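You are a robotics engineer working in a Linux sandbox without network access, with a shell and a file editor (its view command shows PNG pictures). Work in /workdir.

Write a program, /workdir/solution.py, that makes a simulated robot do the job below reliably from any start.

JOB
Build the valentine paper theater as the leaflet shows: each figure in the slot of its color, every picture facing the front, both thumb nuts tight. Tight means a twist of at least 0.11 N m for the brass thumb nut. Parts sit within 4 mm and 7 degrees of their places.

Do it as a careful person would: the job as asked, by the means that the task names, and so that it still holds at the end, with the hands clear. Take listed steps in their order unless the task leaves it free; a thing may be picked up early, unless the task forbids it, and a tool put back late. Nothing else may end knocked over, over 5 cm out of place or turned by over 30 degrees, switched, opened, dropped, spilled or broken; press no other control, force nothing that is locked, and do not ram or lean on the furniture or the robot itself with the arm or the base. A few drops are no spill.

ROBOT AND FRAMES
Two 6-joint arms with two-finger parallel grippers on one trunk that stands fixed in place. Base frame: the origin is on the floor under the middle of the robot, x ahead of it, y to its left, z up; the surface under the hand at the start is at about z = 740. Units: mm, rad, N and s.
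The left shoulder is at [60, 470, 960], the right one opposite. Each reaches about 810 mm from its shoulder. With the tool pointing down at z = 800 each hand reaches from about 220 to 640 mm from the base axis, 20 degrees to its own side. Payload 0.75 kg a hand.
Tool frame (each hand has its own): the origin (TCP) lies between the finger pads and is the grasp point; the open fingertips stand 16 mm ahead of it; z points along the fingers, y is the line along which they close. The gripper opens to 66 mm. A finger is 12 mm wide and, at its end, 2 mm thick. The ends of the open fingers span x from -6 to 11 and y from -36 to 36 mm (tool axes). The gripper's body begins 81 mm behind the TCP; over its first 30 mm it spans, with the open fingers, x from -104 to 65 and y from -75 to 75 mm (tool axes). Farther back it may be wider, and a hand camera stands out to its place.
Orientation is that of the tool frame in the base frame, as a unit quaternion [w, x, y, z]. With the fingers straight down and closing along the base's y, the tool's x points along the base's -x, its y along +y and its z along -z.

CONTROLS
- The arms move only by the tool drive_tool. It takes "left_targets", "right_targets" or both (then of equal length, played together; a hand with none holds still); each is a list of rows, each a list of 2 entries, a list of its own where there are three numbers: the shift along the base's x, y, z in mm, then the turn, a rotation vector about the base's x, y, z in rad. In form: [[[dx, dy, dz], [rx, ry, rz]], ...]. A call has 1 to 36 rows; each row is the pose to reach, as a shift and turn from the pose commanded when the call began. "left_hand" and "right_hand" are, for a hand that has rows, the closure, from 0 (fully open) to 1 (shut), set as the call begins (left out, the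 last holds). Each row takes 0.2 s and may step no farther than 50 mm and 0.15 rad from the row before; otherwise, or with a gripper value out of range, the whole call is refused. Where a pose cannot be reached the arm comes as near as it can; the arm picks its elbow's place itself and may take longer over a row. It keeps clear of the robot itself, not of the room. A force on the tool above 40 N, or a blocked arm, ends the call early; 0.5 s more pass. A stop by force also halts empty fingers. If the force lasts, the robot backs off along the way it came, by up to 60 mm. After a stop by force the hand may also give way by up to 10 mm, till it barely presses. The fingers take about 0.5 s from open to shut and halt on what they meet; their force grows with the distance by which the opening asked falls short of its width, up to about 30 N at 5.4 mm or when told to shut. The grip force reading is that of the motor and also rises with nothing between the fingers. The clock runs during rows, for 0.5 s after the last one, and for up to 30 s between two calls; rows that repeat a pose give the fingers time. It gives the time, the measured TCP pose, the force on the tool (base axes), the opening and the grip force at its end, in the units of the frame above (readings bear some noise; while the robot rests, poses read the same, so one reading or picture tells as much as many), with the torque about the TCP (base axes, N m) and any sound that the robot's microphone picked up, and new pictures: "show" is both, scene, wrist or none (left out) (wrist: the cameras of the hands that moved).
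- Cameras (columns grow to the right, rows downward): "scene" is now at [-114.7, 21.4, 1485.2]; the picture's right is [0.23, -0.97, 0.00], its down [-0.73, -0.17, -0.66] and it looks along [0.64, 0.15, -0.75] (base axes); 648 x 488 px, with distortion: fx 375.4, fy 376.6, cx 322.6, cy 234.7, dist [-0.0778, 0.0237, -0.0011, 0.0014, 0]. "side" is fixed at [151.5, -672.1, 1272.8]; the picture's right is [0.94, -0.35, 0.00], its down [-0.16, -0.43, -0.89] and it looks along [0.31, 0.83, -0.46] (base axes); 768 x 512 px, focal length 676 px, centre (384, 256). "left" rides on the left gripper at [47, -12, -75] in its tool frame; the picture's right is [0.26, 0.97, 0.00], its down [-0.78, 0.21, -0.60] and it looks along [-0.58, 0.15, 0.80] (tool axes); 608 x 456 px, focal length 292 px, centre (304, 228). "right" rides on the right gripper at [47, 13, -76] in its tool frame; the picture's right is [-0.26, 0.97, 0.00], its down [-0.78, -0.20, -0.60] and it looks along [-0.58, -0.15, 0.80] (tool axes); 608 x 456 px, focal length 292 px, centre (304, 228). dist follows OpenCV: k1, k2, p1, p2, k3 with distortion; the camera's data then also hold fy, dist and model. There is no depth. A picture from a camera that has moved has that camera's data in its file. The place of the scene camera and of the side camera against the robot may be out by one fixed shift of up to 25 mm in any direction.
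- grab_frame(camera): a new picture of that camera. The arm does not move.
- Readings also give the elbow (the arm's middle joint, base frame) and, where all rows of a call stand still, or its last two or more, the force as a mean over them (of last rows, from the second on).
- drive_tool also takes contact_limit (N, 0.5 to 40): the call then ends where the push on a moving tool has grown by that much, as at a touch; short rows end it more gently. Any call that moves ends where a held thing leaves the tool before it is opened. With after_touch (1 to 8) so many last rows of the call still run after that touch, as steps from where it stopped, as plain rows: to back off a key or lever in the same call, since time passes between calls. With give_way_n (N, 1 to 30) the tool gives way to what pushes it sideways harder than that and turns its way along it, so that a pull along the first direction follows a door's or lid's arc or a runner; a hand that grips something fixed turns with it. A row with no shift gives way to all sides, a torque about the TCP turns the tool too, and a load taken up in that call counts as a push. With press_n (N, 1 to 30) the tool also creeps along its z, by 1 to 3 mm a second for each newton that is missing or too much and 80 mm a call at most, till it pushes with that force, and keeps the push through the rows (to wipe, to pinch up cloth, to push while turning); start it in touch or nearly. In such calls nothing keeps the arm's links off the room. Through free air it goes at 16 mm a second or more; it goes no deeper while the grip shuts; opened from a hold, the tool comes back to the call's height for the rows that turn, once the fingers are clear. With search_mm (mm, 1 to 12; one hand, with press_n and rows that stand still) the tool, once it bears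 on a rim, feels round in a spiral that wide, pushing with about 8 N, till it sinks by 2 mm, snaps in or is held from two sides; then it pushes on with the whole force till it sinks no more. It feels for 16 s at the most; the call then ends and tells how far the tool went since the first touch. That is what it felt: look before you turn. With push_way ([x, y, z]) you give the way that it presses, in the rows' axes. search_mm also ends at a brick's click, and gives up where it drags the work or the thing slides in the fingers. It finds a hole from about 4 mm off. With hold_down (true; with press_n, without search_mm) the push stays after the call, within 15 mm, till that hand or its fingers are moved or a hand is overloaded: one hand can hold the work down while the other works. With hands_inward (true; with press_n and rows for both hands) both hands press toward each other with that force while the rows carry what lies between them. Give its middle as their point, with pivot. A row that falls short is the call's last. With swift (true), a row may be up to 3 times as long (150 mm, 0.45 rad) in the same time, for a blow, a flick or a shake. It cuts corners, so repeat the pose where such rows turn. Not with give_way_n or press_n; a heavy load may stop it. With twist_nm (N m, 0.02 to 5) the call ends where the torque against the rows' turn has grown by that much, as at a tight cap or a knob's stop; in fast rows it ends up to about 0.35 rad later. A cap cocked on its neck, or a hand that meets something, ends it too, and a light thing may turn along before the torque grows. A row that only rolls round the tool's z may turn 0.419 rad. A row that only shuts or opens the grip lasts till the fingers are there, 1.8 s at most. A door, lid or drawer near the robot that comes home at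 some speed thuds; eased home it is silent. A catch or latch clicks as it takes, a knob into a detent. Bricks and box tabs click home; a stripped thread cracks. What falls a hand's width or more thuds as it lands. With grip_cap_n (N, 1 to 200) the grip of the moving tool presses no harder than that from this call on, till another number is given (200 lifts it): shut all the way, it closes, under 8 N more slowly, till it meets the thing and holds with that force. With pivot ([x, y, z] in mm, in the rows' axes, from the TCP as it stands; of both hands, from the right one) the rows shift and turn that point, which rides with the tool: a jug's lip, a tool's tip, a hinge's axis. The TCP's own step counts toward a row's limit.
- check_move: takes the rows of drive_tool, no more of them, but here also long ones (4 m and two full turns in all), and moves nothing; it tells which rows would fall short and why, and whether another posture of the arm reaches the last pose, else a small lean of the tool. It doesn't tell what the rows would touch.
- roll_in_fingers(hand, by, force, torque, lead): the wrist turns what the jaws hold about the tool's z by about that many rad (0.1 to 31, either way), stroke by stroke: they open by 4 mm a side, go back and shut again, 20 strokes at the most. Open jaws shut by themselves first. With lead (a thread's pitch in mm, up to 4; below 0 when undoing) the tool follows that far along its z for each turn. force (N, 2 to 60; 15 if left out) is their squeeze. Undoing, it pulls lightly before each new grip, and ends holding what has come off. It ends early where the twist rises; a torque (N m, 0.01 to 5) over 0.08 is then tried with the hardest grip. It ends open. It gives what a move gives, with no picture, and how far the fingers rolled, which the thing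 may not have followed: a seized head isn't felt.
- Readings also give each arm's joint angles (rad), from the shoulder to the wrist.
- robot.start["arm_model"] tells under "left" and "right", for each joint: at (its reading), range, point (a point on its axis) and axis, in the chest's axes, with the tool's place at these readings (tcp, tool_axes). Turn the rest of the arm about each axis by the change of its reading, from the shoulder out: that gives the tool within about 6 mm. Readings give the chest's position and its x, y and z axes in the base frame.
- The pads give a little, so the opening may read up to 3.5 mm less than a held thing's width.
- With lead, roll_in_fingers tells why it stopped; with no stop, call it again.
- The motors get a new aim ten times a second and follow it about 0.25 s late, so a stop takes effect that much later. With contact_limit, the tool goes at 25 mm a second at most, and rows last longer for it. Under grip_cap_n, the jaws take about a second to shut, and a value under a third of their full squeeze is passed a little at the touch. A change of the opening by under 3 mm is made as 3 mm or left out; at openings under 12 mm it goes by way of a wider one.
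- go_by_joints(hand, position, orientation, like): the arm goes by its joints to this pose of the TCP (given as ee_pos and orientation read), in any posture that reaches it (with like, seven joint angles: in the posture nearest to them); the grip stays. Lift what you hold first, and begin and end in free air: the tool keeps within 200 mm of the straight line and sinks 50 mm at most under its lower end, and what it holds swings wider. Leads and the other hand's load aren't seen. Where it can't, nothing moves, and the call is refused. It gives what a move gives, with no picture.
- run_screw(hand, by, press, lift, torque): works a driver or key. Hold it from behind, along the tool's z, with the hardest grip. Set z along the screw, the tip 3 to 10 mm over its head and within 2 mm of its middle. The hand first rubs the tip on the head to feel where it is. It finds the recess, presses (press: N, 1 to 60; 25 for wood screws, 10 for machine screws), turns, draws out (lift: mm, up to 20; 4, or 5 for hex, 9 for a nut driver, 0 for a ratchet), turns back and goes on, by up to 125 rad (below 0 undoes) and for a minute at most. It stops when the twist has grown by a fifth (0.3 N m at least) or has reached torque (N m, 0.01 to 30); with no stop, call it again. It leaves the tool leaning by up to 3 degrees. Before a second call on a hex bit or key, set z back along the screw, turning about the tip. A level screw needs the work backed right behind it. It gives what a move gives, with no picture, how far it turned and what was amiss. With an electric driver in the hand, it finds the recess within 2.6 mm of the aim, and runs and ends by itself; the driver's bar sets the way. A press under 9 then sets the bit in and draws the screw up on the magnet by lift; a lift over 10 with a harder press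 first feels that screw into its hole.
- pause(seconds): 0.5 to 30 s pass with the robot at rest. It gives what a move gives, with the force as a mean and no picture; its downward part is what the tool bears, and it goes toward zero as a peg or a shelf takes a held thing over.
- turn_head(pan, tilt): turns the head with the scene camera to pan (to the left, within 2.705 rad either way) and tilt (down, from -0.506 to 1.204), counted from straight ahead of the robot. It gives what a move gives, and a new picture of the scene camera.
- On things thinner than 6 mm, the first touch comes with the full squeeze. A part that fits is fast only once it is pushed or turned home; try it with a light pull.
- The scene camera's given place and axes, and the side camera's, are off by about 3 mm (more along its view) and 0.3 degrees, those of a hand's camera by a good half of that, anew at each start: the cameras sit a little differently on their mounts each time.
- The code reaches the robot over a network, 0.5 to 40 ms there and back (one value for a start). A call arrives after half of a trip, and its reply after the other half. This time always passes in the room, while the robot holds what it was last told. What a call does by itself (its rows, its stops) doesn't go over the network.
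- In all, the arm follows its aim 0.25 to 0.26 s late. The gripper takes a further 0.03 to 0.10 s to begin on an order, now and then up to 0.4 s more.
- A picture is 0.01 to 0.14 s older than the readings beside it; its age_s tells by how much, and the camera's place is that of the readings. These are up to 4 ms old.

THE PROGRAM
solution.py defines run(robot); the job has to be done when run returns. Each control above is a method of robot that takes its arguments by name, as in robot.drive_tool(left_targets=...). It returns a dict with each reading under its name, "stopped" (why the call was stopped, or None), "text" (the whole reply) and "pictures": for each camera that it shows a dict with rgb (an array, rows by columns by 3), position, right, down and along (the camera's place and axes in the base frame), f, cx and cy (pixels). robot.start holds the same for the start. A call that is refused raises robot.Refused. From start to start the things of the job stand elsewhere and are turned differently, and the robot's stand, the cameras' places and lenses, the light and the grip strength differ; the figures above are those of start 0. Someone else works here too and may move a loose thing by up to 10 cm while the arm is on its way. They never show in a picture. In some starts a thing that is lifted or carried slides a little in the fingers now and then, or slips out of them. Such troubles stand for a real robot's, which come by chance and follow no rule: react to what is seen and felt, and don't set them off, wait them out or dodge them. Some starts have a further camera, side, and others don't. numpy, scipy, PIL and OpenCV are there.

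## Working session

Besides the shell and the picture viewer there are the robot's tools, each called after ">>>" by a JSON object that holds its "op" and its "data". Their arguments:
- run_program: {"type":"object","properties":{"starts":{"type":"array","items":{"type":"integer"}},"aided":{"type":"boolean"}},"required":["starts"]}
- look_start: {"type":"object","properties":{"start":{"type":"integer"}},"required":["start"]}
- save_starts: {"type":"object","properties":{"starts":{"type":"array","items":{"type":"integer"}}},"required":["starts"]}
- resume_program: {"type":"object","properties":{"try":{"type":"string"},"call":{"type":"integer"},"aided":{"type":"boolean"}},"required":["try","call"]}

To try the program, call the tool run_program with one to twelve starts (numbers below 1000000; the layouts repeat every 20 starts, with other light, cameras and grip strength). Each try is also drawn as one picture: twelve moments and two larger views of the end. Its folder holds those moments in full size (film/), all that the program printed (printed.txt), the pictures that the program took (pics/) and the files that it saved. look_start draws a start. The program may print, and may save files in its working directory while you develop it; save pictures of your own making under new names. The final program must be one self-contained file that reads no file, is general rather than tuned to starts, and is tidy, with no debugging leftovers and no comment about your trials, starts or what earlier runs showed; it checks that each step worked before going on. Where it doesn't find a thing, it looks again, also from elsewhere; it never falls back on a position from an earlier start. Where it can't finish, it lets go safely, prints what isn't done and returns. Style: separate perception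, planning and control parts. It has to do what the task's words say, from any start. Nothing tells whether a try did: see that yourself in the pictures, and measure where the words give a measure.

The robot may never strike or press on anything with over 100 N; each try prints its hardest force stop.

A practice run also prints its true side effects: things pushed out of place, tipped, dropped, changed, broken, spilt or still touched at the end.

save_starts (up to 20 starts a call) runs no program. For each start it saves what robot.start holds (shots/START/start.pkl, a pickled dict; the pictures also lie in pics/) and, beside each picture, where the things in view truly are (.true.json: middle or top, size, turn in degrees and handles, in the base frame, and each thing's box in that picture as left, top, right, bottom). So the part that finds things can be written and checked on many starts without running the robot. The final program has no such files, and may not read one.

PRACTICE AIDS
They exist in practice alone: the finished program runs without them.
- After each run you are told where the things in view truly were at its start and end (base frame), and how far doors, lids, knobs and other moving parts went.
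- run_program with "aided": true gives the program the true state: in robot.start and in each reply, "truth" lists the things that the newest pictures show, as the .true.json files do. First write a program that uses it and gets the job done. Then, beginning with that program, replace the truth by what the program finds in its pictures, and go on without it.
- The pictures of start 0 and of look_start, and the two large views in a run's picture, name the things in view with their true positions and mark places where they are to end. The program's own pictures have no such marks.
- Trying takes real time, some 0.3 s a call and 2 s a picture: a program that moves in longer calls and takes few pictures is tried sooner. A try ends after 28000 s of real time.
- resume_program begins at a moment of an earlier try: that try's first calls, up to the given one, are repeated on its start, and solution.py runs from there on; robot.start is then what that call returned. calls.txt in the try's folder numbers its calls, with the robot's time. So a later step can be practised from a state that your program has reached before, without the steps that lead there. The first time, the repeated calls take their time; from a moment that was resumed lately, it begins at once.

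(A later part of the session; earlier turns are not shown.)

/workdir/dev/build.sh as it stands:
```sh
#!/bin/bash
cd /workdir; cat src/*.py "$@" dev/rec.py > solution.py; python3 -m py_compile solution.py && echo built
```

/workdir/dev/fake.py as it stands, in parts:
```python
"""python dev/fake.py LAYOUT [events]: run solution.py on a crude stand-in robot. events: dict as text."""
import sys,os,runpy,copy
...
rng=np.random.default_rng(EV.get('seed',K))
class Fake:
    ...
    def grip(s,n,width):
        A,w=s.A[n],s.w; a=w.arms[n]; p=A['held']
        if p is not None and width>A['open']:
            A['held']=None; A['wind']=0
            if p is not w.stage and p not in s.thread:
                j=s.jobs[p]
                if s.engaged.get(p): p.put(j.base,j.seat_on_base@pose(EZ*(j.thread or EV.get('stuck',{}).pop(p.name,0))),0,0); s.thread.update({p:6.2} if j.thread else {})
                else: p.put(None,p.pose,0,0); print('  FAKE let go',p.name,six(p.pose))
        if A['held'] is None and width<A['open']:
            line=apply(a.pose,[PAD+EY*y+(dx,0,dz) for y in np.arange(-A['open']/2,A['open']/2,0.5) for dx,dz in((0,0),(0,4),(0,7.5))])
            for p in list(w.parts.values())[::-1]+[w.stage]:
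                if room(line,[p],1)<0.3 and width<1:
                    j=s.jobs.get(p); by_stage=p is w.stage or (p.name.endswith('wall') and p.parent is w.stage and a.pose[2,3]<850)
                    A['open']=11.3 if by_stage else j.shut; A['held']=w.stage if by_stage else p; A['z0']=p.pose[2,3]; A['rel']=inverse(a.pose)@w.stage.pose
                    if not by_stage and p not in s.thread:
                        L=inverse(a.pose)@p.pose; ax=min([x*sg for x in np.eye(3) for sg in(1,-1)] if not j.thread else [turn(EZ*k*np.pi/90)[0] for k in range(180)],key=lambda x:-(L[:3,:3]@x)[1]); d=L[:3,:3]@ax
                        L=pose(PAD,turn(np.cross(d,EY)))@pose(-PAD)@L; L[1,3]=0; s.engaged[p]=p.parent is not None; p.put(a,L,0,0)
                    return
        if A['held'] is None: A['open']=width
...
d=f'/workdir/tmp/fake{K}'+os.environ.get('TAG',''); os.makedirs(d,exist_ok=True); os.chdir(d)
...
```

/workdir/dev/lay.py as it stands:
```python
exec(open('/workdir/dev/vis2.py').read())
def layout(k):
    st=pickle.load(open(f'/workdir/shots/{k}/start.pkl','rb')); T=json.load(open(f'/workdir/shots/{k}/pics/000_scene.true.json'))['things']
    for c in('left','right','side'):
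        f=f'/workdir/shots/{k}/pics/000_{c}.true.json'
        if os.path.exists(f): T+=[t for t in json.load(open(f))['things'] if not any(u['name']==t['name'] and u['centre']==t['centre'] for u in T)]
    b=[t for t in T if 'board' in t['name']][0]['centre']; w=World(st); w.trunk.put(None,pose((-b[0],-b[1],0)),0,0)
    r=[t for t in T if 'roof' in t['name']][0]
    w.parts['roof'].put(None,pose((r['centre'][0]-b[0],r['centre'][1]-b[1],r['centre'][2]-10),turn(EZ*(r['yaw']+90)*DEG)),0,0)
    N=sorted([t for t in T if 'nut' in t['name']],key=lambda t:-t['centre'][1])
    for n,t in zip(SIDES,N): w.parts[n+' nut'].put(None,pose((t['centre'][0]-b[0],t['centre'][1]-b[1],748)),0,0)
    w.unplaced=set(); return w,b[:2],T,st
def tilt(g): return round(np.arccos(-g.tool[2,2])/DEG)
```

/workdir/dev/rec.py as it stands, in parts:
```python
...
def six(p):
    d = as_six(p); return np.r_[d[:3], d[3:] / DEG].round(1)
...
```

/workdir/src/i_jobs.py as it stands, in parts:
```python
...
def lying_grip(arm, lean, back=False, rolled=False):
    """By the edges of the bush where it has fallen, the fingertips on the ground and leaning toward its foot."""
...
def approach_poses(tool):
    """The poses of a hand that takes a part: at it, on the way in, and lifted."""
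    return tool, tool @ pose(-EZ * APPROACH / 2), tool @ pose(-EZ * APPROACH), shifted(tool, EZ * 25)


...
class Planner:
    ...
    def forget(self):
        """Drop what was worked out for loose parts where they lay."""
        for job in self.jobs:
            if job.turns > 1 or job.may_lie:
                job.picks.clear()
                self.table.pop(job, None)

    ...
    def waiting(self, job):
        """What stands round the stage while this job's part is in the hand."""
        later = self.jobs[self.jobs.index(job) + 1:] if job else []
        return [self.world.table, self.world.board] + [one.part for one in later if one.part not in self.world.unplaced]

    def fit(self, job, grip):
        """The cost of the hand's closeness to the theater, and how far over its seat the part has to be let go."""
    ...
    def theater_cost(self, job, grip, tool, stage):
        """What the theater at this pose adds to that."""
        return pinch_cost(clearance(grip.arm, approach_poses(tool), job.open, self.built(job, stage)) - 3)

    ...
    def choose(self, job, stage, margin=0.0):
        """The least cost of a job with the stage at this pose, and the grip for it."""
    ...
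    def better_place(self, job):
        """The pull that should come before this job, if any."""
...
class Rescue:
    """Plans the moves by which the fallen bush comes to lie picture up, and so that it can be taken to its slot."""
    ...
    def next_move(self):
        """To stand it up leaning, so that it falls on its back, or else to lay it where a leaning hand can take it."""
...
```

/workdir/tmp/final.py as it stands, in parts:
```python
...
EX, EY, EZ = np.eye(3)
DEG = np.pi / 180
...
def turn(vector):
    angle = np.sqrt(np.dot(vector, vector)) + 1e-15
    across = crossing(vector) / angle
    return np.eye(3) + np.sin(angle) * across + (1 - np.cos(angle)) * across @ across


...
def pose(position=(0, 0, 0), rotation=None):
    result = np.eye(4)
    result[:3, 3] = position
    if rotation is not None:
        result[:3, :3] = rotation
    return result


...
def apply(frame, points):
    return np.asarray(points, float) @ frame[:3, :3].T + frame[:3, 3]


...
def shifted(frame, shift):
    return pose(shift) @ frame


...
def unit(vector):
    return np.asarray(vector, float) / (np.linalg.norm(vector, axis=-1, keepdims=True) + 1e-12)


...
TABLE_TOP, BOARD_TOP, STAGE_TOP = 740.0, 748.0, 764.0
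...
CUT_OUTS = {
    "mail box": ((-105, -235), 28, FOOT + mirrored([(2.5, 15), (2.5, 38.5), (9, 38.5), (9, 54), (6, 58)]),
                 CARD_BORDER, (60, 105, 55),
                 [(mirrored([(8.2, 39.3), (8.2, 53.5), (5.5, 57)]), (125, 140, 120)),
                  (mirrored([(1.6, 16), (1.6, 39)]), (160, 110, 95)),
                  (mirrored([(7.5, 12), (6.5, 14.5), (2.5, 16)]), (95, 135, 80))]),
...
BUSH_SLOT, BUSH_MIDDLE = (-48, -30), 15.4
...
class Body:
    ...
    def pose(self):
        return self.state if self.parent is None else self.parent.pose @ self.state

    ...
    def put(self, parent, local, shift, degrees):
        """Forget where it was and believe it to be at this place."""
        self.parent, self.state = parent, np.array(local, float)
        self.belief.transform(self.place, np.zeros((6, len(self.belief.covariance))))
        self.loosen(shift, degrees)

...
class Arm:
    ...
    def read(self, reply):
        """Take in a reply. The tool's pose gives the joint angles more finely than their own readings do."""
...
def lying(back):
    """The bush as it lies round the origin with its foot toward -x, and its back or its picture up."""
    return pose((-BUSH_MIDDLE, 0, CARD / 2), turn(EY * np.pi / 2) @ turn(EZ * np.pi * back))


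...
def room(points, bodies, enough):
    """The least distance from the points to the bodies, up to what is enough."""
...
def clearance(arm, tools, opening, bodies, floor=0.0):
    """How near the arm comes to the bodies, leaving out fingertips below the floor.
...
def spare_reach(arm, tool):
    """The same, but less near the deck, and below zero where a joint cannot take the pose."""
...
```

```bash
cd /workdir && cat src/h_plan.py src/c_kit.py
```

```text
# ============================================================================
# Planning: reach, room for the hand, and places to look from
# ============================================================================

REACH = 598.0


def skin(sections, spacing):
    """Points over a solid given by rectangular sections (z, least x, most x, least y, most y)."""
    points = []
    for first, second in zip(sections, sections[1:]):
        for z, x0, x1, y0, y1 in np.linspace(first, second, int(abs(first[0] - second[0]) / spacing) + 2):
            xs, ys = (np.linspace(low, high, int((high - low) / spacing) + 2) for low, high in ((x0, x1), (y0, y1)))
            lid = z in (sections[0][0], sections[-1][0])
            points += [(x, y, z) for x in xs for y in ys if lid or x in (x0, x1) or y in (y0, y1)]
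    return np.unique(points, axis=0)


TIP_SKIN = skin([(16.7, -3, 8.6, 0, 2.2), (5, -6, 11, 0, 7.5), (-15, -14, 17, 2, 17), (-24, -17, 19.7, 3, 20)], 4)
FINGER_SKIN = skin([(-24, -17, 19.7, 3, 20), (-45, -24, 26, 5, 27), (-72, -26, 26, 5, 27)], 9)
PALM_SKIN = np.r_[skin([(-72, -28, 26, -76, 76), (-100, -38, 32, -76, 76)], 11),
                  skin([(-90, -110, -70, -24, 24), (-137, -110, -70, -24, 24)], 13),
                  skin([(-100, -43, 22, -24, 24), (-140, -43, 43, -43, 43), (-225, -36, 36, -36, 36)], 18)]
CAMERA_SKIN = skin([(-70, 30, 65, 0, 25), (-98, 30, 65, 0, 25)], 9)

# The robot's own deck ends at this x and z of the base frame; it keeps these balls (x, y, z, radius) off the deck.
DECK = (166, 814)
HAND_BALLS = np.array([(0, 36, 10, 26), (0, -36, 10, 26), (38, 0, -78, 44), (0, 45, -85, 51), (0, -45, -85, 51),
                       (0, 0, -200, 45)])


def hand_points(arm, tool, opening):
    """Points over the hand, those of the fingertips first."""
    fingers = [(part + EY * opening / 2) * (1, side, 1) for part in (TIP_SKIN, FINGER_SKIN) for side in (1, -1)]
    return apply(tool, np.concatenate(fingers + [PALM_SKIN, CAMERA_SKIN * (1, -arm.side, 1)]))


def arm_points(arm, tool, opening):
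    """Points over the hand and the forearm, in the world."""
    elbow, wrist = apply(arm.base, chain(arm.side, joints_for(arm.side, inverse(arm.base) @ tool))[2][2:4])
    across = unit(np.cross(wrist - elbow, EZ))
    upward = np.cross(across, unit(wrist - elbow))
    around = 36 * np.array([across, -across, upward, -upward])
    return np.r_[hand_points(arm, tool, opening), (np.linspace(wrist, elbow, 12)[:, None] + around).reshape(-1, 3)]


def room(points, bodies, enough):
    """The least distance from the points to the bodies, up to what is enough."""
    least = enough
    for body in bodies:
        local = apply(inverse(body.pose), points)
        boxes = body.shape.boxes
        local = local[((local > boxes[:, 0].min(0) - least) & (local < boxes[:, 1].max(0) + least)).all(1)]
        if len(local):
            beyond = np.maximum(boxes[:, None, 0] - local, local - boxes[:, None, 1])
            least = min(least, (np.linalg.norm(np.maximum(beyond, 0), axis=2) + np.minimum(beyond.max(2), 0)).min())
    return least


def clearance(arm, tools, opening, bodies, floor=0.0):
    """How near the arm comes to the bodies, leaving out fingertips below the floor.

    Beyond the fingertips the points are so far apart that a card fits between them, so these count as nearer.
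    """
    tips, rest = np.split(np.array([arm_points(arm, tool, opening) for tool in tools]), [2 * len(TIP_SKIN)], axis=1)
    return min(room(tips[tips[..., 2] > floor], bodies, 14) + 1, room(rest.reshape(-1, 3), bodies, 19) - 4.5)


def deck_spare(arm, tool):
    beyond = apply(inverse(arm.base) @ tool, HAND_BALLS[:, :3])[:, ::2] - DECK
    return (np.linalg.norm(np.maximum(beyond, 0), axis=1) - HAND_BALLS[:, 3]).min()


def wrist_spare(arm, tool):
    """How many mm the wrist could still go out."""
    return REACH - np.linalg.norm(tool[:3, 3] - tool[:3, 2] * HAND - apply(arm.base, SHOULDER * (1, arm.side, 1)))


def spare_reach(arm, tool):
    """The same, but less near the deck, and below zero where a joint cannot take the pose."""
    spare = min(wrist_spare(arm, tool), 1.5 * deck_spare(arm, tool))
    if spare > 0:
        joints = joints_for(arm.side, inverse(arm.base) @ tool) - arm.state[arm.OFFSET]
        if (joints < JOINT_LOW + 0.1).any() or (joints > JOINT_HIGH - 0.1).any() or joints[4] < 0.2:
            return -100.0
    return spare


def leaning(bearing, tilt, roll):
    """Fingers down, rolled about the vertical, then tilted so that they point toward this bearing."""
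    return turn(tilt * np.array([np.sin(bearing), -np.cos(bearing), 0])) @ turn(EZ * roll) @ DOWN


def looking_at(arm, target, bearing, tilt, how_far):
    """The tool pose, leaning this way, from which its camera has the target straight ahead."""
    tool = pose(rotation=leaning(bearing, tilt, bearing))
    return shifted(tool, target - apply(tool @ arm.camera.state, (0, 0, how_far)))


class Trouble(Exception):
    """A step that did not work."""


class NoWay(Trouble):
    """A move that was not begun, since something is in its way."""


def load_points(part, local):
    """Points over a part that is held at this place in the tool frame."""
    boxes = [skin([(low[2], low[0], high[0], low[1], high[1]), (high[2], low[0], high[0], low[1], high[1])], 12)
             for low, high in part.shape.boxes]
    return apply(local, np.concatenate(boxes))


def within_reach(arm, tool):
    """The pose, drawn toward the shoulder as far as the arm needs."""
    inward = unit((apply(arm.base, SHOULDER * (1, arm.side, 1)) - apply(tool, (0, 0, -HAND))) * (1, 1, 0))
    for _ in range(3):
        tool = shifted(tool, inward * np.clip(-spare_reach(arm, tool), 0, 40) * (deck_spare(arm, tool) > 0))
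    return tool


def route(world, arm, start, goal):
    """Two poses, over the start and over the goal, between which the arm can swing freely."""
    held = world.held_by(arm)
    bodies = [body for body in world.drawn() if body is not held]
    load, opening = (np.zeros((0, 3)), 66) if held is None else (load_points(held, held.state), arm.opening)
    other = world.other(arm)
    in_the_way = cKDTree(arm_points(other, other.pose, other.opening))
    keep_off = min(20.0, in_the_way.query(arm_points(arm, start, opening))[0].min() - 4)

    def free(tool, obstacles, gap):
        points = np.r_[arm_points(arm, tool, opening), apply(tool, load)]
        return room(points, obstacles, 20) > 18 and in_the_way.query(points, distance_upper_bound=25)[0].min() > gap

    for level in np.arange(min(start[2, 3], goal[2, 3]), 1200, 20):
        ends = [within_reach(arm, shifted(tool, EZ * (level - tool[2, 3]))) if level > tool[2, 3] else tool
                for tool in (start, goal)]
        first, last = (arm.joints_to_reach(tool) for tool in ends)
        count = int(np.abs(last - first).max() / 0.04) + 2
        swing = (arm.pose_at(joints) for joints in np.linspace(first, last, count))
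        legs = along([start, ends[0]], 20) + along([ends[1], goal], 20)
        if (all(deck_spare(arm, tool) > 18 and free(tool, bodies, keep_off) for tool in swing)
                and all(free(tool, [], keep_off / 2) for tool in legs)):
            return ends
    raise NoWay("no free way for the %s hand" % arm.name)


def viewpoints(world, arm, target, normal, busy, screen):
    """Poses, clear of the busy points, from which this arm's camera sees the target past the screen, best first."""
    in_the_way, screen = cKDTree(busy), cKDTree(screen)
    tools = [looking_at(arm, target, -arm.side * bearing * DEG, tilt * DEG, how_far)
             for bearing in range(-15, 106, 15) for tilt in (-5, 10, 25, 40, 50)
             for how_far in (160, 190, 220, 260, 310)]

    def merit(tool):
        sight = (tool @ arm.camera.state)[:3, 3] - target
        return (0.3 + abs(unit(sight) @ normal)) / np.linalg.norm(sight)

    for tool in sorted(tools, key=merit, reverse=True):
        if spare_reach(arm, tool) > 5 and deck_spare(arm, tool) > 20:
            points = arm_points(arm, tool, 66)
            sight = np.linspace((tool @ arm.camera.state)[:3, 3], target, 60)[:-4]
            if (screen.query(sight)[0].min() > 7 and room(sight[:-10], world.drawn(), 5) > 0
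                    and room(points, world.drawn(), 25) > 20 and in_the_way.query(points)[0].min() > world.arm_gap):
                yield tool


# ============================================================================
# The kit: what its parts look like, where the board holds them and where the
# leaflet puts them. The world frame is the board's: x away from the robot,
# y to its left, z the height over the floor.
# ============================================================================

TABLE_TOP, BOARD_TOP, STAGE_TOP = 740.0, 748.0, 764.0
BOARD_SIZE, STAGE_SIZE, ROOF_SIZE = (320, 720), (116, 172), (52, 172)
STAGE_HOME = (41, 0, STAGE_TOP)
CARD, TAB, TAPER = 3.0, 10.0, 1.4
FLAT_WIDTH, FLAT_HEIGHT = 139.0, 118.0
WALL_MIDDLE, WALL_APART, WALL_HEIGHT, WALL_TAB = 4.0, 71.0, 119.0, 12.0
STUD_APART, STUD_HEIGHT = 73.5, 18.0
ROOF_PLATE, ROOF_HEIGHT = 8.0, 20.0
NUT_WIDTH, NUT_HEIGHT, NUT_COLLAR = 24.7, 12.0, 3.0

WHITE, DARK, BRASS = (200, 190, 183), (62, 45, 28), (190, 140, 45)
WOOD, WOOD_SIDE, MAT, TABLE = (195, 158, 110), (165, 128, 88), (110, 125, 160), (170, 135, 100)
CARD_BACK, CARD_BORDER = (140, 110, 85), (215, 210, 215)

FOOT = [(-11, 15), (-11, 10), (-8, 10), (-8, 0), (8, 0), (8, 10), (11, 10), (11, 15)]
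HEART = [(0, 50), (6, 58.5), (12, 61.5), (18, 61), (24.5, 57), (27, 49), (26, 42), (20, 33), (11.5, 24), (14, 15),
         (15, 14), (15, 10), (12, 10), (12, 0)]
FLOWERS = [(16, 14.1), (9.7, 13.3), (12.1, 18.8), (12.7, 26.3), (8.2, 21.9), (5.8, 28.7), (3.9, 19.3), (1.5, 18.1),
           (-1, 20.3), (-5.4, 17.3), (-9.8, 14.8), (-7.8, 24.1), (-21.2, 19.8), (-21.1, 16.3), (-25.2, 18.3)]

# name: (stand, stand's length, outline, colour of the face, colour of the tab, coloured areas)
CUT_OUTS = {
    "mail box": ((-105, -235), 28, FOOT + mirrored([(2.5, 15), (2.5, 38.5), (9, 38.5), (9, 54), (6, 58)]),
                 CARD_BORDER, (60, 105, 55),
                 [(mirrored([(8.2, 39.3), (8.2, 53.5), (5.5, 57)]), (125, 140, 120)),
                  (mirrored([(1.6, 16), (1.6, 39)]), (160, 110, 95)),
                  (mirrored([(7.5, 12), (6.5, 14.5), (2.5, 16)]), (95, 135, 80))]),
    "lamb": ((-105, 235), 28,
             FOOT + [(5.5, 15), (5.5, 29), (8.8, 29.5), (8.8, 48), (6, 50), (9.5, 54), (8.5, 57), (9.5, 61), (6, 65),
                     (2, 64), (-3, 67), (-7, 65), (-11, 62), (-9, 57), (-9.5, 54), (-6, 50), (-8.8, 48), (-8.8, 29.5),
                     (-5.5, 29), (-5.5, 15)], CARD_BORDER, (65, 100, 155),
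             [(mirrored([(8, 30.5), (7, 41), (8.3, 46), (4.5, 49.3)]), (95, 130, 160)),
              (mirrored([(4.3, 19.5), (4.3, 30)]), (170, 135, 120)),
              (mirrored([(3, 49.8), (8.3, 54), (6, 59)]), (180, 150, 135))]),
    "bear": ((-70, -310), 28,
             FOOT + [(5, 15), (4.5, 28), (9, 29), (9, 38), (12.5, 45), (9, 55), (7, 59), (11, 64), (8, 72), (-1, 73),
                     (-4, 76.5), (-9, 74), (-9, 68), (-11, 64), (-7.5, 59), (-9.5, 55), (-13.5, 45), (-10, 38),
                     (-10, 29), (-6.5, 28), (-6.5, 15)], CARD_BORDER, (115, 55, 85),
             [([(7.5, 30), (7.5, 39), (11.3, 45), (7.5, 55), (-8, 55), (-12, 45), (-8.5, 39), (-8.5, 30)],
               (205, 125, 150)),
              (rectangle((-1, 24), (8, 7)), (190, 95, 110)),
              ([(7, 66), (7, 71), (-2, 72), (-5, 75), (-8.5, 73), (-7.5, 66)], (190, 80, 110))]),
    "puppy": ((-70, 310), 28,
              FOOT + [(7.5, 16), (7.5, 28), (11.5, 35), (12, 52), (9, 60), (7, 62), (9, 70), (5, 78), (0, 79.5),
                      (-7, 77), (-10.5, 70), (-9.5, 61), (-13.5, 54), (-12, 46), (-13.5, 40), (-11, 32), (-8, 28),
                      (-8.5, 16)],
              CARD_BORDER, (75, 70, 80),
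              [([(6.5, 29.5), (10.5, 36), (10.7, 52), (8, 59.5), (-8, 60), (-12.3, 53), (-9, 45), (-8.5, 30)],
                (135, 130, 135)),
               (rectangle((-0.5, 21), (13, 16)), (70, 62, 72)),
               ([(6, 62), (7.5, 70), (4, 77), (-6, 76.5), (-9.3, 69), (-8, 62)], (125, 105, 100))]),
    "heart": ((-70, 155), 36, mirrored(HEART), (175, 150, 95), (115, 108, 100),
              [(mirrored([(0, 48.5), (7, 56), (14, 58.5), (21, 56), (24, 49), (23.5, 44), (18, 36), (0, 16)]),
                (160, 50, 70))]),
    "bush": ((-70, -155), 42,
             [(-27.4, 10), (-15, 10), (-15, 0), (15, 0), (15, 10)] + arc((19, 15.7), 9.7, -36, 103)
             + arc((7, 22), 10.5, 18, 140) + arc((-8, 21), 10.5, 47, 165) + arc((-20, 15), 9, 77, 214),
             (60, 100, 68), (115, 108, 100), [(circle(centre, 5.1, 10), (150, 135, 65)) for centre in FLOWERS]),
}

# name: (place on the stage, colour round the slot)
FIGURE_SLOTS = {"mail box": ((-20, 43), (85, 145, 80)), "lamb": ((28, -2), (90, 130, 190)),
                "bear": ((4, 20), (210, 110, 150)), "puppy": ((4, -20), (110, 98, 98))}
BUSH_SLOT, BUSH_MIDDLE = (-48, -30), 15.4

# name: (stand, groove in the walls, colour, half of the window)
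FLATS = {"blue flat": ((130, -272), 36, (120, 160, 205), []),
         "green flat": ((30, 272), 12, (105, 140, 95), [(46, 6), (46, 52), (43, 65), (36, 76), (24, 83.5), (0, 86)]),
         "pink flat": ((30, -272), -12, (215, 145, 180), [(51, 6), (51, 55), (44, 78), (35, 86), (18, 93), (0, 95)]),
         "red flat": ((130, 272), -36, (160, 55, 65),
                      [(57.5, 6), (58.5, 40), (56, 65), (46, 87), (30, 99), (0, 103.5)])}
WALL_STAND = (75, 148)
BATTEN = (-100, 45)


def table_shape():
    shape = Shape().face(lift(rectangle((100, 0), (700, 1500)), 2, TABLE_TOP), TABLE, edges=False)
    leaflet = [((190, -320, TABLE_TOP), (450, 320, 850)), ((220, -320, TABLE_TOP), (450, 320, 1050))]
    shape.boxes += [((-250, -750, 700), (450, 750, TABLE_TOP))] + leaflet
    return shape.finish()


def board_shape():
    shape = Shape().box((0, 0), BOARD_SIZE, TABLE_TOP, BOARD_TOP, WOOD_SIDE, WOOD)
    shape.paint(rectangle((0, 0), np.subtract(BOARD_SIZE, 2)), BOARD_TOP, MAT)
    stands = [(stand, (19, length), 761.7, (3.6, length - 11.4)) for stand, length, *_ in CUT_OUTS.values()]
    stands += [(stand, (19, 150.6), 764.7, (3.8, 139.6)) for stand, *_ in FLATS.values()]
    for side in (1, -1):
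        stands.append((np.multiply(WALL_STAND, (1, side)), (72, 22), 762.8, (60.6, 6.5)))
        shape.box(np.multiply(BATTEN, (1, side)), (40, 10), BOARD_TOP, BOARD_TOP + 8, WOOD_SIDE, WOOD)
    for centre, size, top, slot in stands:
        shape.box(centre, size, BOARD_TOP, top, WOOD_SIDE, WOOD).paint(rectangle(centre, slot), top, DARK)
    return shape.finish()


def stage_shape():
    """Its origin is the middle of its top."""
    shape = Shape().box((0, 0), STAGE_SIZE, BOARD_TOP - STAGE_TOP, 0, (150, 110, 70), (200, 165, 115))
    shape.paint(rectangle((0, -8), (STAGE_SIZE[1], 16)), -STAGE_SIZE[0] / 2, (200, 85, 115), axis=0, facing=-1)
    for centre, colour in FIGURE_SLOTS.values():
        shape.paint(rectangle(centre, (13, 26)), 0, colour).paint(rectangle(centre, (3.4, 16.5)), 0, DARK, 2)
    for side in (1, -1):
        shape.paint(rectangle((WALL_MIDDLE, side * WALL_APART), (60.5, 6.4)), 0, DARK)
    return shape.paint(rectangle(BUSH_SLOT, (3.4, 30.6)), 0, DARK).finish()


def cut_out_shape(outline, colour, tab_colour, areas):
    """Its origin is the middle of its tab's tapered end; the picture faces -x."""
    width = 2 * max(y for y, z in outline if z == 0)
    above_taper = [(y, max(z, TAPER)) for y, z in outline]
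    shape = Shape().prism(above_taper, 0, -CARD / 2, CARD / 2, WHITE, colour, CARD_BACK, smooth=True)
    end = lift(rectangle((0, 0), (CARD - TAPER, width - TAPER)), 2, 0)
    root = lift(rectangle((0, 0), (CARD, width)), 2, TAPER)
    for k in range(4):
        shape.face([end[k - 1], end[k], root[k], root[k - 1]], tab_colour)
    for area, area_colour in areas + [(rectangle((0, (TAB + TAPER) / 2), (width, TAB - TAPER)), tab_colour)]:
        shape.paint(area, -CARD / 2, area_colour, axis=0, facing=-1)
    return shape.finish()


def flat_shape(colour, window):
    """Its origin is the middle of its lower edge; the picture faces -x."""
    half = FLAT_WIDTH / 2
    cut = [(0.01, 0), (0.01, 6)] + window if window else []
    outline = mirrored([(0, FLAT_HEIGHT), (half, FLAT_HEIGHT), (half, 0)] + cut)
    shape = Shape().prism(outline, 0, -CARD / 2, CARD / 2, np.multiply(colour, 1.05), colour, CARD_BACK, smooth=True)
    if not window:
        shape.paint(rectangle((0, 10), (FLAT_WIDTH, 20)), -CARD / 2, (105, 145, 95), axis=0, facing=-1)
    return shape.finish(lambda points: (np.abs(points[:, 1]) > half - 0.1) | (points[:, 2] % FLAT_HEIGHT < 0.1))


def wall_shape():
    """Its origin is the middle of its lower face, the tab hangs below; the grooves face -y."""
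    outline = [(48, 6), (-48, 6), (-48, -6)]
    for x in (-36, -12, 12, 36):
        outline += [(x - 1.8, -6), (x - 1.8, -1), (x + 1.8, -1), (x + 1.8, -6)]
    shape = Shape().prism(outline + [(48, -6)], 2, 0, WALL_HEIGHT, WHITE)
    for k, (corners, normal, _, layer) in enumerate(shape.faces):
        if corners[:, 1].max() == -1:
            shape.faces[k] = (corners, normal, np.array([100.0, 92.0, 88.0]), layer)
    shape.box((0, 0), (60, 6), -WALL_TAB, 0, WHITE)
    stud = circle((0, STUD_APART - WALL_APART), 5, 10)
    return shape.prism(stud, 2, WALL_HEIGHT, WALL_HEIGHT + STUD_HEIGHT, BRASS, smooth=True).finish()


def roof_shape():
    """Its origin is the middle of its lower face."""
    shape = Shape().box((0, 0), ROOF_SIZE, 0, ROOF_PLATE, WHITE)
    shape.box((0, 0), (16, 44), ROOF_PLATE, ROOF_HEIGHT, (185, 150, 70), (190, 155, 80))
    for side in (1, -1):
        shape.paint(circle((0, side * STUD_APART), 8, 12), ROOF_PLATE, (90, 85, 85))
    return shape.paint(rectangle((0, 0), (3.5, 24.6)), ROOF_HEIGHT, DARK).finish()


def nut_shape():
    """Its origin is the middle of its lower face."""
    shape = Shape(shiny=True)
    shape.prism(circle((0, 0), NUT_WIDTH, 20), 2, NUT_COLLAR, NUT_HEIGHT, (150, 110, 40), None, BRASS, smooth=True)
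    shape.prism(circle((0, 0), 14, 12), 2, 0, NUT_COLLAR, (120, 88, 32), smooth=True)
    return shape.paint(circle((0, 0), 6.6, 12), NUT_HEIGHT, (60, 45, 25)).finish()


def finger_shape(side):
    """The end of one finger with the jaws shut, in the tool frame."""
    tip = np.array([(-1.53, 0, 16.73), (8.63, 0, 16.73), (8.28, 2.17, 16.73), (-3.01, 2.17, 16.73)])
    base = np.array([(-15.23, 3.71, -22), (-0.3, 3.71, -22), (16.18, 18.67, -22), (-15.23, 18.67, -22)])
    tip, base = ((corners * (1, side, 1))[::side] for corners in (tip, base))
    shape = Shape().face(tip, (30, 30, 30))
    for k in range(4):
        n = (k + 1) % 4
        shape.face([base[k], base[n], tip[n], tip[k]], (30, 30, 30), edges=[False, True, True, True])
    return shape.finish()
```

```bash
cd /workdir && cat > tmp/e1.py <<'EOF'
s=open('dev/fake.py').read()
s=s.replace("""else: p.put(None,p.pose,0,0); print('  FAKE let go',p.name,six(p.pose))""","""else:
                    P=p.pose
                    if p.name=='bush':
                        if P[2,3]>775 and P[2,2]>0.9:
                            P=pose((-70+rng.choice([-1,1])*rng.uniform(28,50),-155+rng.uniform(-30,30),748),turn(EZ*rng.uniform(0,6.3)))@lying(rng.random()<0.5)
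                        elif P[2,2]>0.5:
                            back=P[2,0]>0; d=unit(P[:3,2]*(1,1,0)); P=pose((*(P[:2,3]+d[:2]*BUSH_MIDDLE),748),turn(EZ*np.arctan2(d[1],d[0])))@lying(back)
                    p.put(None,P,0,0); print('  FAKE let go',p.name,six(p.pose),'back up' if P[2,0]>0 else 'face up')""")
open('dev/fake.py','w').write(s)
EOF
python3 tmp/e1.py; export OMP_NUM_THREADS=1 OPENBLAS_NUM_THREADS=1; dev/build.sh dev/e_bush.py; (timeout 500 python3 dev/fake.py 3 > tmp/f3.txt 2>&1 &) ; timeout 500 python3 dev/fake.py 7 > tmp/f7.txt 2>&1; sleep 5; tail -30 tmp/f3.txt tmp/f7.txt | cut -c1-200
```

```text
builttail: option used in invalid context -- 3
```

```bash
cd /workdir && for k in 3 7; do tail -n 30 tmp/f$k.txt | cut -c1-200; grep -E "RESCUE|TROUBLE|DROP|JOB|candidate bush" tmp/fake$k/out.txt | cut -c1-220 | tail -n 40; done
```

```text
  FAKE let go bush [ -88.4 -144.4  749.5 -117.    19.5  117. ] face up
Trouble: dropped
Trouble: no hand can bring the bush to its place
Trouble: no hand can bring the bush to its place
Trouble: no hand can bring the bush to its place
Trouble: no hand can bring the bush to its place
Trouble: no hand can bring the bush to its place
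GAVE UP
layout 3 calls 28 time 66 not seated: ['mail box', 'lamb', 'bear', 'puppy', 'left wall', 'right wall', 'blue flat', 'green flat', 'pink flat', 'red flat', 'roof', 'left nut', 'right nut', 'bush', 'hea
rss 177
19 RESCUE [ -70.  -155.1  752.     0.2    0.6    0.2] up [-0.01  0.    1.  ] False
19 JOB bush right 1.26 tilt 50.0 sweep 0.0 drop 0 skew 0
27 DROP from 75.98
30 TROUBLE dropped
37    candidate bush 0.79 1.67 [ -88.5 -144.6  749.8 -117.1   19.4  116.9]
37    candidate bush 0.79 1.34 [ -88.1 -144.4  748.8  -13.3  -91.3  -17.7]
37    candidate bush 0.79 1.05 [-117.5 -138.   742.1   17.3   63.1   -2.4]
37    candidate bush 0.79 1.19 [-118.3 -134.4  749.7  112.   -21.2  119. ]
37    candidate bush 0.33 0.6 [-82.8 157.3 750.9  -0.5  90.2  -3.5]
37    candidate bush 0.33 0.65 [-83.9 158.6 755.3 136.4  -9.4 113.2]
37    candidate bush 0.33 0.56 [ -55.6  155.9  751.  -122.8    6.1  127.1]
37    candidate bush 0.33 0.61 [-52.2 154.9 746.6   0.9 -73.4 -11.3]
37    candidate bush 0.3 0.31 [ -12.3 -214.4  749.7  -83.5   59.3   84.6]
37    candidate bush 0.3 0.31 [ -12.3 -214.4  749.7  -54.8  -77.   -53.4]
37    candidate bush 0.3 0.3 [ -23.3 -185.5  749.5   54.3   77.6  -54.3]
37    candidate bush 0.3 0.32 [ -23.  -185.6  749.7   84.3  -57.8   83.3]
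37    candidate bush 0.55 0.68 [ -70.1 -155.2  751.8    0.8   -1.2    2.1]
37 RESCUE [ -88.5 -144.6  749.8 -117.1   19.4  116.9] up [-1. -0. -0.] None
37 TROUBLE no hand can bring the bush to its place
42 RESCUE [ -88.5 -143.6  749.9 -117.2   19.2  116.6] up [-1.   -0.01 -0.  ] None
42 TROUBLE no hand can bring the bush to its place
44 RESCUE [ -88.5 -143.7  750.  -117.3   19.2  116.4] up [-1.   -0.01 -0.01] None
44 TROUBLE no hand can bring the bush to its place
46 RESCUE [ -88.4 -143.8  750.  -117.4   19.2  116.3] up [-1.   -0.01 -0.01] None
46 TROUBLE no hand can bring the bush to its place
48 RESCUE [ -88.4 -143.9  750.  -117.4   19.2  116.2] up [-1.   -0.01 -0.01] None
48 TROUBLE no hand can bring the bush to its place
  FAKE let go bush [ -40.3 -134.3  749.5   81.1  -60.8   81.1] back up
Trouble: dropped
Trouble: no hand can bring the bush to its place
Trouble: no hand can bring the bush to its place
Trouble: no hand can bring the bush to its place
Trouble: no hand can bring the bush to its place
Trouble: no hand can bring the bush to its place
GAVE UP
layout 7 calls 28 time 62 not seated: ['mail box', 'lamb', 'bear', 'puppy', 'left wall', 'right wall', 'blue flat', 'green flat', 'pink flat', 'red flat', 'roof', 'left nut', 'right nut', 'bush', 'hea
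rss 177
19 RESCUE [ -70.  -155.   752.     0.1    0.5   -0.1] up [-0.01  0.    1.  ] False
19 JOB bush right 1.74 tilt 45.0 sweep 0.0 drop 0 skew 0
27 DROP from 54.19
30 TROUBLE dropped
37    candidate bush 0.64 0.8 [ -31.2 -165.6  751.   -84.8   57.3   83.8]
37    candidate bush 0.64 1.05 [ -29.4 -167.   753.1  -56.3  -74.5  -48.4]
37    candidate bush 0.64 0.82 [ -41.9 -137.4  752.9   51.9   75.6  -58.6]
37    candidate bush 0.64 1.43 [ -41.3 -135.6  751.8   84.   -61.5   79.3]
37    candidate bush 0.33 0.57 [-145.5  139.9  748.8  -13.1   81.7    1.6]
37    candidate bush 0.33 0.78 [-145.   141.1  750.1 -114.9   -6.1 -128.6]
37    candidate bush 0.33 0.64 [-116.6  145.2  749.3  115.    -0.4 -123. ]
37    candidate bush 0.33 0.62 [-116.9  144.2  749.7    1.6  -87.4    8.4]
37    candidate bush 0.32 0.32 [-158.7 -168.5  741.5  -83.7   58.6   83.7]
37    candidate bush 0.32 0.32 [-158.7 -168.5  741.5  -54.3  -77.6  -54.3]
37    candidate bush 0.32 0.32 [-169.3 -139.5  741.5   54.3   77.6  -54.3]
37    candidate bush 0.32 0.32 [-169.3 -139.5  741.5   83.7  -58.6   83.7]
37    candidate bush 0.55 0.71 [ -70.  -155.   752.     0.2   -1.6    1.6]
37 RESCUE [ -41.3 -135.6  751.8   84.   -61.5   79.3] up [ 1.    0.01 -0.05] None
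37 TROUBLE no hand can bring the bush to its place
42 RESCUE [ -41.3 -133.9  750.9   83.9  -62.4   79.5] up [ 1.    0.   -0.05] None
42 TROUBLE no hand can bring the bush to its place
44 RESCUE [ -41.4 -133.7  750.7   83.3  -62.5   79.9] up [ 1.   -0.   -0.04] None
44 TROUBLE no hand can bring the bush to its place
46 RESCUE [ -41.4 -133.7  750.7   82.9  -62.5   80.1] up [ 1.   -0.01 -0.04] None
46 TROUBLE no hand can bring the bush to its place
48 RESCUE [ -41.5 -133.6  750.7   82.6  -62.4   80.3] up [ 1.   -0.01 -0.03] None
48 TROUBLE no hand can bring the bush to its place
```

```bash
cd /workdir && cat dev/lay.py && cat dev/plans.py && ls tmp/*.py | tail -n 20
```

```text
exec(open('/workdir/dev/vis2.py').read())
def layout(k):
    st=pickle.load(open(f'/workdir/shots/{k}/start.pkl','rb')); T=json.load(open(f'/workdir/shots/{k}/pics/000_scene.true.json'))['things']
    for c in('left','right','side'):
        f=f'/workdir/shots/{k}/pics/000_{c}.true.json'
        if os.path.exists(f): T+=[t for t in json.load(open(f))['things'] if not any(u['name']==t['name'] and u['centre']==t['centre'] for u in T)]
    b=[t for t in T if 'board' in t['name']][0]['centre']; w=World(st); w.trunk.put(None,pose((-b[0],-b[1],0)),0,0)
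    r=[t for t in T if 'roof' in t['name']][0]
    w.parts['roof'].put(None,pose((r['centre'][0]-b[0],r['centre'][1]-b[1],r['centre'][2]-10),turn(EZ*(r['yaw']+90)*DEG)),0,0)
    N=sorted([t for t in T if 'nut' in t['name']],key=lambda t:-t['centre'][1])
    for n,t in zip(SIDES,N): w.parts[n+' nut'].put(None,pose((t['centre'][0]-b[0],t['centre'][1]-b[1],748)),0,0)
    w.unplaced=set(); return w,b[:2],T,st
def tilt(g): return round(np.arccos(-g.tool[2,2])/DEG)
exec(open('/workdir/dev/lay.py').read())
for k in eval(sys.argv[1]):
    w,b,T,st=layout(k); w.trunk.put(None,shifted(w.trunk.pose,(-float(os.environ.get("DX",0)),0,0)),0,0); P=Planner(w); t=time.time(); out=[]
    for i,j in enumerate(P.jobs):
        for n in range(6):
            p=P.better_place(j)
            if P.roof_is_in_the_way(j):
                w.parts['roof'].put(None,P.ROOF_REST,0,0); out.append('PARK'); P.forget(); continue
            if not p: break
            g,W=p; S=W[-1]; w.stage.put(None,S,0,0); out.append(f'[{g.arm.name[0]}{np.sign(g.tool[1,3]):+.0f} {tilt(g)}{"~"*(len(W)-1)}:{S[0,3]:.0f},{S[1,3]:.0f},{heading(S)/DEG:.0f}]')
        c,g=P.choose(j,w.stage.pose); out.append(f'{c:.1f}/{tilt(g)}'+(f'd{P.fit(j,g)[1]}' if P.fit(j,g)[1] else '')+(f's{P.pick(j,g,w.stage.pose)[1][1]}' if P.pick(j,g,w.stage.pose)[1][1] else '')+(f'w{g.sweep/DEG:.0f}' if g.sweep else '') if g else '-')
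        j.part.put(w.stage,j.seat,0,0)
    out.append('home' if P.first_pull(None,[pose(STAGE_HOME)]) else 'NOHOME')
    print(k,b,len(P.places),round(time.time()-t),'s',*out,flush=True)
tmp/ed5.py
tmp/f.py
tmp/final.py
tmp/fing.py
tmp/g.py
tmp/lag.py
tmp/lagdata.py
tmp/nutcheck.py
tmp/reach.py
tmp/s.py
tmp/t.py
tmp/t1.py
tmp/t2.py
tmp/t3.py
tmp/t4.py
tmp/t5.py
tmp/t6.py
tmp/t7.py
tmp/t8.py
tmp/t9.py
```

```bash
cd /workdir && cat > dev/resc.py <<'EOF'
exec(open('/workdir/dev/lay.py').read())
k=int(sys.argv[1]); N=int(sys.argv[2]); w,b,T,st=layout(k); P=Planner(w); rng=np.random.default_rng(k)
job=next(j for j in P.jobs if j.may_lie)
for j in P.jobs[:P.jobs.index(job)]: j.part.put(w.stage,j.seat,0,0)
for n in range(6):
    p=P.better_place(job)
    if not p: break
    w.stage.put(None,p[1][-1],0,0)
print('stage',six(w.stage.pose),P.choose(job,w.stage.pose)[0]); S0=w.stage.pose
pts=np.array([(0,y,z) for y,z in CUT_OUTS['bush'][2]]+[(0,0,15),(0,10,15),(0,-10,15),(0,20,15),(0,-20,15),(0,0,5),(0,0,25)])
for n in range(N):
    while True:
        pl=pose((-70+rng.normal()*28,-155+rng.normal()*22,748),turn(EZ*rng.uniform(0,6.3)))@lying(rng.random()<0.5)
        if room(apply(pl,pts),[P.stands,w.stage],5)>0.5: break
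    w.stage.put(None,S0,0,0); job.part.put(None,pl,0,0); out=[]; t=time.time()
    for m in range(6):
        P.forget(); mv=Rescue(P,job).next_move()
        if not mv: break
        G=mv[1]; 
        if G[2,2]>0.5:
            d=unit(G[:3,2]*(1,1,0)); G=pose((*(G[:2,3]+d[:2]*BUSH_MIDDLE),748),turn(EZ*np.arctan2(d[1],d[0])))@lying(G[2,0]>0); out.append('topple')
        else: out.append('shift')
        job.part.put(None,G,0,0)
    c=P.choose(job,w.stage.pose)[0]
    if not np.isfinite(c):
        p=P.better_place(job)
        if p: w.stage.put(None,p[1][-1],0,0); c=P.choose(job,w.stage.pose)[0]; out.append('pull')
    mid=apply(pl,EZ*BUSH_MIDDLE)
    print(mid[:2].round(),round(np.arctan2(pl[1,2],pl[0,2])/DEG),'back' if pl[2,0]>0 else 'face',out,round(c,1),round(time.time()-t),'s',flush=True)
EOF
export OMP_NUM_THREADS=1 OPENBLAS_NUM_THREADS=1; (timeout 550 python3 dev/resc.py 3 24 > tmp/r3.txt 2>&1 &); timeout 550 python3 dev/resc.py 5 24 > tmp/r5.txt 2>&1; sleep 10; cat tmp/r3.txt tmp/r5.txt
```

```text
stage [ 41.   0. 764.   0.   0.   0.] 1.5918150814702736
[ -13. -211.] -71 face [] inf 0 s
[-94. -82.] 141 face [] inf 0 s
[ -51. -217.] -99 back ['shift', 'topple', 'shift'] inf 3 s
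[-117. -149.] -114 face [] inf 0 s
[ -49. -200.] -53 back ['shift', 'shift', 'shift', 'shift', 'shift', 'shift'] inf 7 s
[ -38. -202.] -76 face [] inf 0 s
[-118. -118.] -12 face ['shift'] inf 1 s
[-118. -155.] 174 face [] inf 0 s
[ -28. -200.] -163 face [] inf 0 s
[ -55. -205.] -18 face [] inf 0 s
[ -52. -110.] 94 face ['shift'] inf 1 s
[-129. -136.] 146 back ['topple', 'shift'] inf 3 s
[ -25. -161.] -174 back ['topple'] inf 2 s
[-119. -141.] -44 face [] inf 0 s
[-104. -130.] 157 face [] inf 1 s
[-102. -169.] -129 face ['shift'] inf 1 s
[ -21. -150.] -152 face [] inf 0 s
[ -72. -104.] 157 face [] inf 0 s
[ -20. -158.] -43 back ['topple', 'shift'] inf 2 s
[ -47. -142.] 8 face ['shift'] inf 1 s
[ -34. -150.] 50 face [] inf 0 s
[ -17. -160.] 138 face ['shift'] inf 1 s
[ -36. -195.] 23 back ['shift', 'shift', 'shift', 'shift', 'shift', 'shift'] inf 6 s
[ -95. -114.] 4 face ['shift'] inf 1 s
stage [ 41.   0. 764.   0.   0.   0.] 1.5918150814702736
[ -38. -153.] 147 back ['shift', 'topple'] inf 2 s
[ -49. -119.] -125 back ['shift', 'shift', 'shift', 'shift', 'shift', 'shift'] inf 5 s
[ -97. -120.] -36 face [] inf 0 s
[-101. -185.] 54 face ['shift'] inf 1 s
[-101. -154.] -177 back ['topple'] inf 2 s
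[ -29. -142.] -92 face [] inf 0 s
[ -32. -164.] -131 back [] inf 0 s
[ -21. -147.] 161 back ['topple'] inf 2 s
[ -17. -182.] -74 back ['shift', 'topple'] inf 3 s
[-100. -178.] -179 face ['shift'] inf 1 s
[-100. -125.] -178 face [] inf 0 s
[-102. -152.] -157 back ['topple'] inf 2 s
[-117. -112.] -161 face [] inf 0 s
[-96. -96.] 69 face ['shift'] inf 1 s
[ -85. -201.] 63 back ['shift', 'topple'] inf 4 s
[ -37. -177.] 151 face [] inf 0 s
[   8. -159.] -63 back [] inf 0 s
[ -46. -208.] 130 back ['topple'] inf 2 s
[-120. -129.] -179 face [] inf 0 s
[-107. -117.] -70 back ['topple'] inf 2 s
[-112. -143.] 144 face [] inf 0 s
[ -37. -156.] 21 back ['shift', 'topple'] inf 3 s
[ -12. -160.] -149 back ['shift', 'topple'] inf 3 s
[-109. -169.] -154 face [] inf 0 s
```

```bash
cd /workdir && cat > tmp/t1.py <<'EOF'
exec(open('/workdir/dev/lay.py').read())
w,b,T,st=layout(3); P=Planner(w)
job=next(j for j in P.jobs if j.may_lie)
for j in P.jobs[:P.jobs.index(job)]: j.part.put(w.stage,j.seat,0,0)
S=w.stage.pose
for g in job.grips+[lying_grip(w.arms['right'],l) for l in (20,38,42,45,50)]:
    tools=[S@t for t in job.tools(g)]
    print(g.lying,tilt(g),g.tool[:3,3].round(1),'fit',P.fit(job,g),'reach',[round(spare_reach(g.arm,shifted(tools[0],EZ*h))) for h in (0,22)],'wait',clearance(g.arm,tools,job.loose,P.waiting(job)))
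for yaw in range(0,360,30):
  pl=pose((-120,-100,748),turn(EZ*yaw*DEG))@lying(False); out=[]
  for g in job.grips[-2:]:
    tool=pl@g.tool; poses=approach_poses(tool)
    out+=[tool[:3,2].round(2),round(min(spare_reach(g.arm,one) for one in poses)),round(clearance(g.arm, poses[:3], job.open, P.waiting(job), BOARD_TOP + 12),1),round(clearance(g.arm, poses[:2], job.open, [P.stands]),1),round(P.theater_cost(job,g,tool,S),1),'|']
  print(yaw,*out)
EOF
python3 tmp/t1.py
```

```text
False 45 [-5.7  0.  28.4] fit (np.float64(1.5780219780219977), 0) reach [28, 29] wait 14.5
False 50 [-6.5  0.  27.9] fit (np.float64(1.5780219780219977), 0) reach [32, 34] wait 14.5
False 55 [-7.3  0.  27.3] fit (np.float64(1.5780219780219977), 0) reach [35, 37] wait 11.253222700651412
False 60 [-8.   0.  26.6] fit (np.float64(1.5780219780219977), 0) reach [-100, 40] wait 6.0324472964068825
True 62 [-12.4   0.   23.3] fit (inf, 0) reach [-100, 42] wait 0.22483517159935218
True 56 [-11.7   0.   24.3] fit (inf, 0) reach [37, 39] wait 8.053211462092307
True 70 [-13.2   0.   21.6] fit (inf, 0) reach [-100, -100] wait -7.7500482446195065
True 52 [-11.1   0.   25.3] fit (inf, 0) reach [35, 37] wait 13.67030598218632
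True 48 [-10.4   0.   26.2] fit (inf, 0) reach [32, 34] wait 14.5
True 45 [-9.9  0.  26.9] fit (inf, 0) reach [30, 31] wait 14.5
True 40 [-8.9  0.  27.6] fit (np.float64(1.4561755463584833), 0) reach [24, 25] wait 14.5
0 [-0.47  0.   -0.88] -100 8.4 8.2 inf | [-0.56  0.   -0.83] -100 6.2 6.2 inf |
30 [-0.41 -0.23 -0.88] -35 5.5 5.5 inf | [-0.48 -0.28 -0.83] -56 5.0 5.0 inf |
60 [-0.23 -0.41 -0.88] -47 13.3 13.3 1.4 | [-0.28 -0.48 -0.83] -69 13.0 14.2 inf |
90 [-0.   -0.47 -0.88] -31 13.7 14.5 0.0 | [-0.   -0.56 -0.83] -51 13.0 13.8 0.0 |
120 [ 0.23 -0.41 -0.88] -100 12.1 12.1 0.0 | [ 0.28 -0.48 -0.83] -100 9.4 9.4 0.0 |
150 [ 0.41 -0.23 -0.88] 65 6.8 6.2 0.0 | [ 0.48 -0.28 -0.83] 60 6.8 4.8 0.0 |
180 [ 0.47  0.   -0.88] 107 11.8 11.3 0.0 | [ 0.56  0.   -0.83] 85 11.9 11.4 0.0 |
210 [ 0.41  0.23 -0.88] 88 13.7 14.5 0.0 | [ 0.48  0.28 -0.83] 70 13.0 14.5 0.0 |
240 [ 0.23  0.41 -0.88] -100 9.4 9.4 0.0 | [ 0.28  0.48 -0.83] -100 9.1 9.1 0.0 |
270 [-0.    0.47 -0.88] 120 9.0 9.0 0.0 | [-0.    0.56 -0.83] 119 5.4 5.4 0.0 |
300 [-0.23  0.41 -0.88] 112 13.7 14.5 0.0 | [-0.28  0.48 -0.83] 117 13.0 14.5 0.0 |
330 [-0.41  0.23 -0.88] 55 13.7 14.5 inf | [-0.48  0.28 -0.83] 49 13.0 14.5 inf |
```

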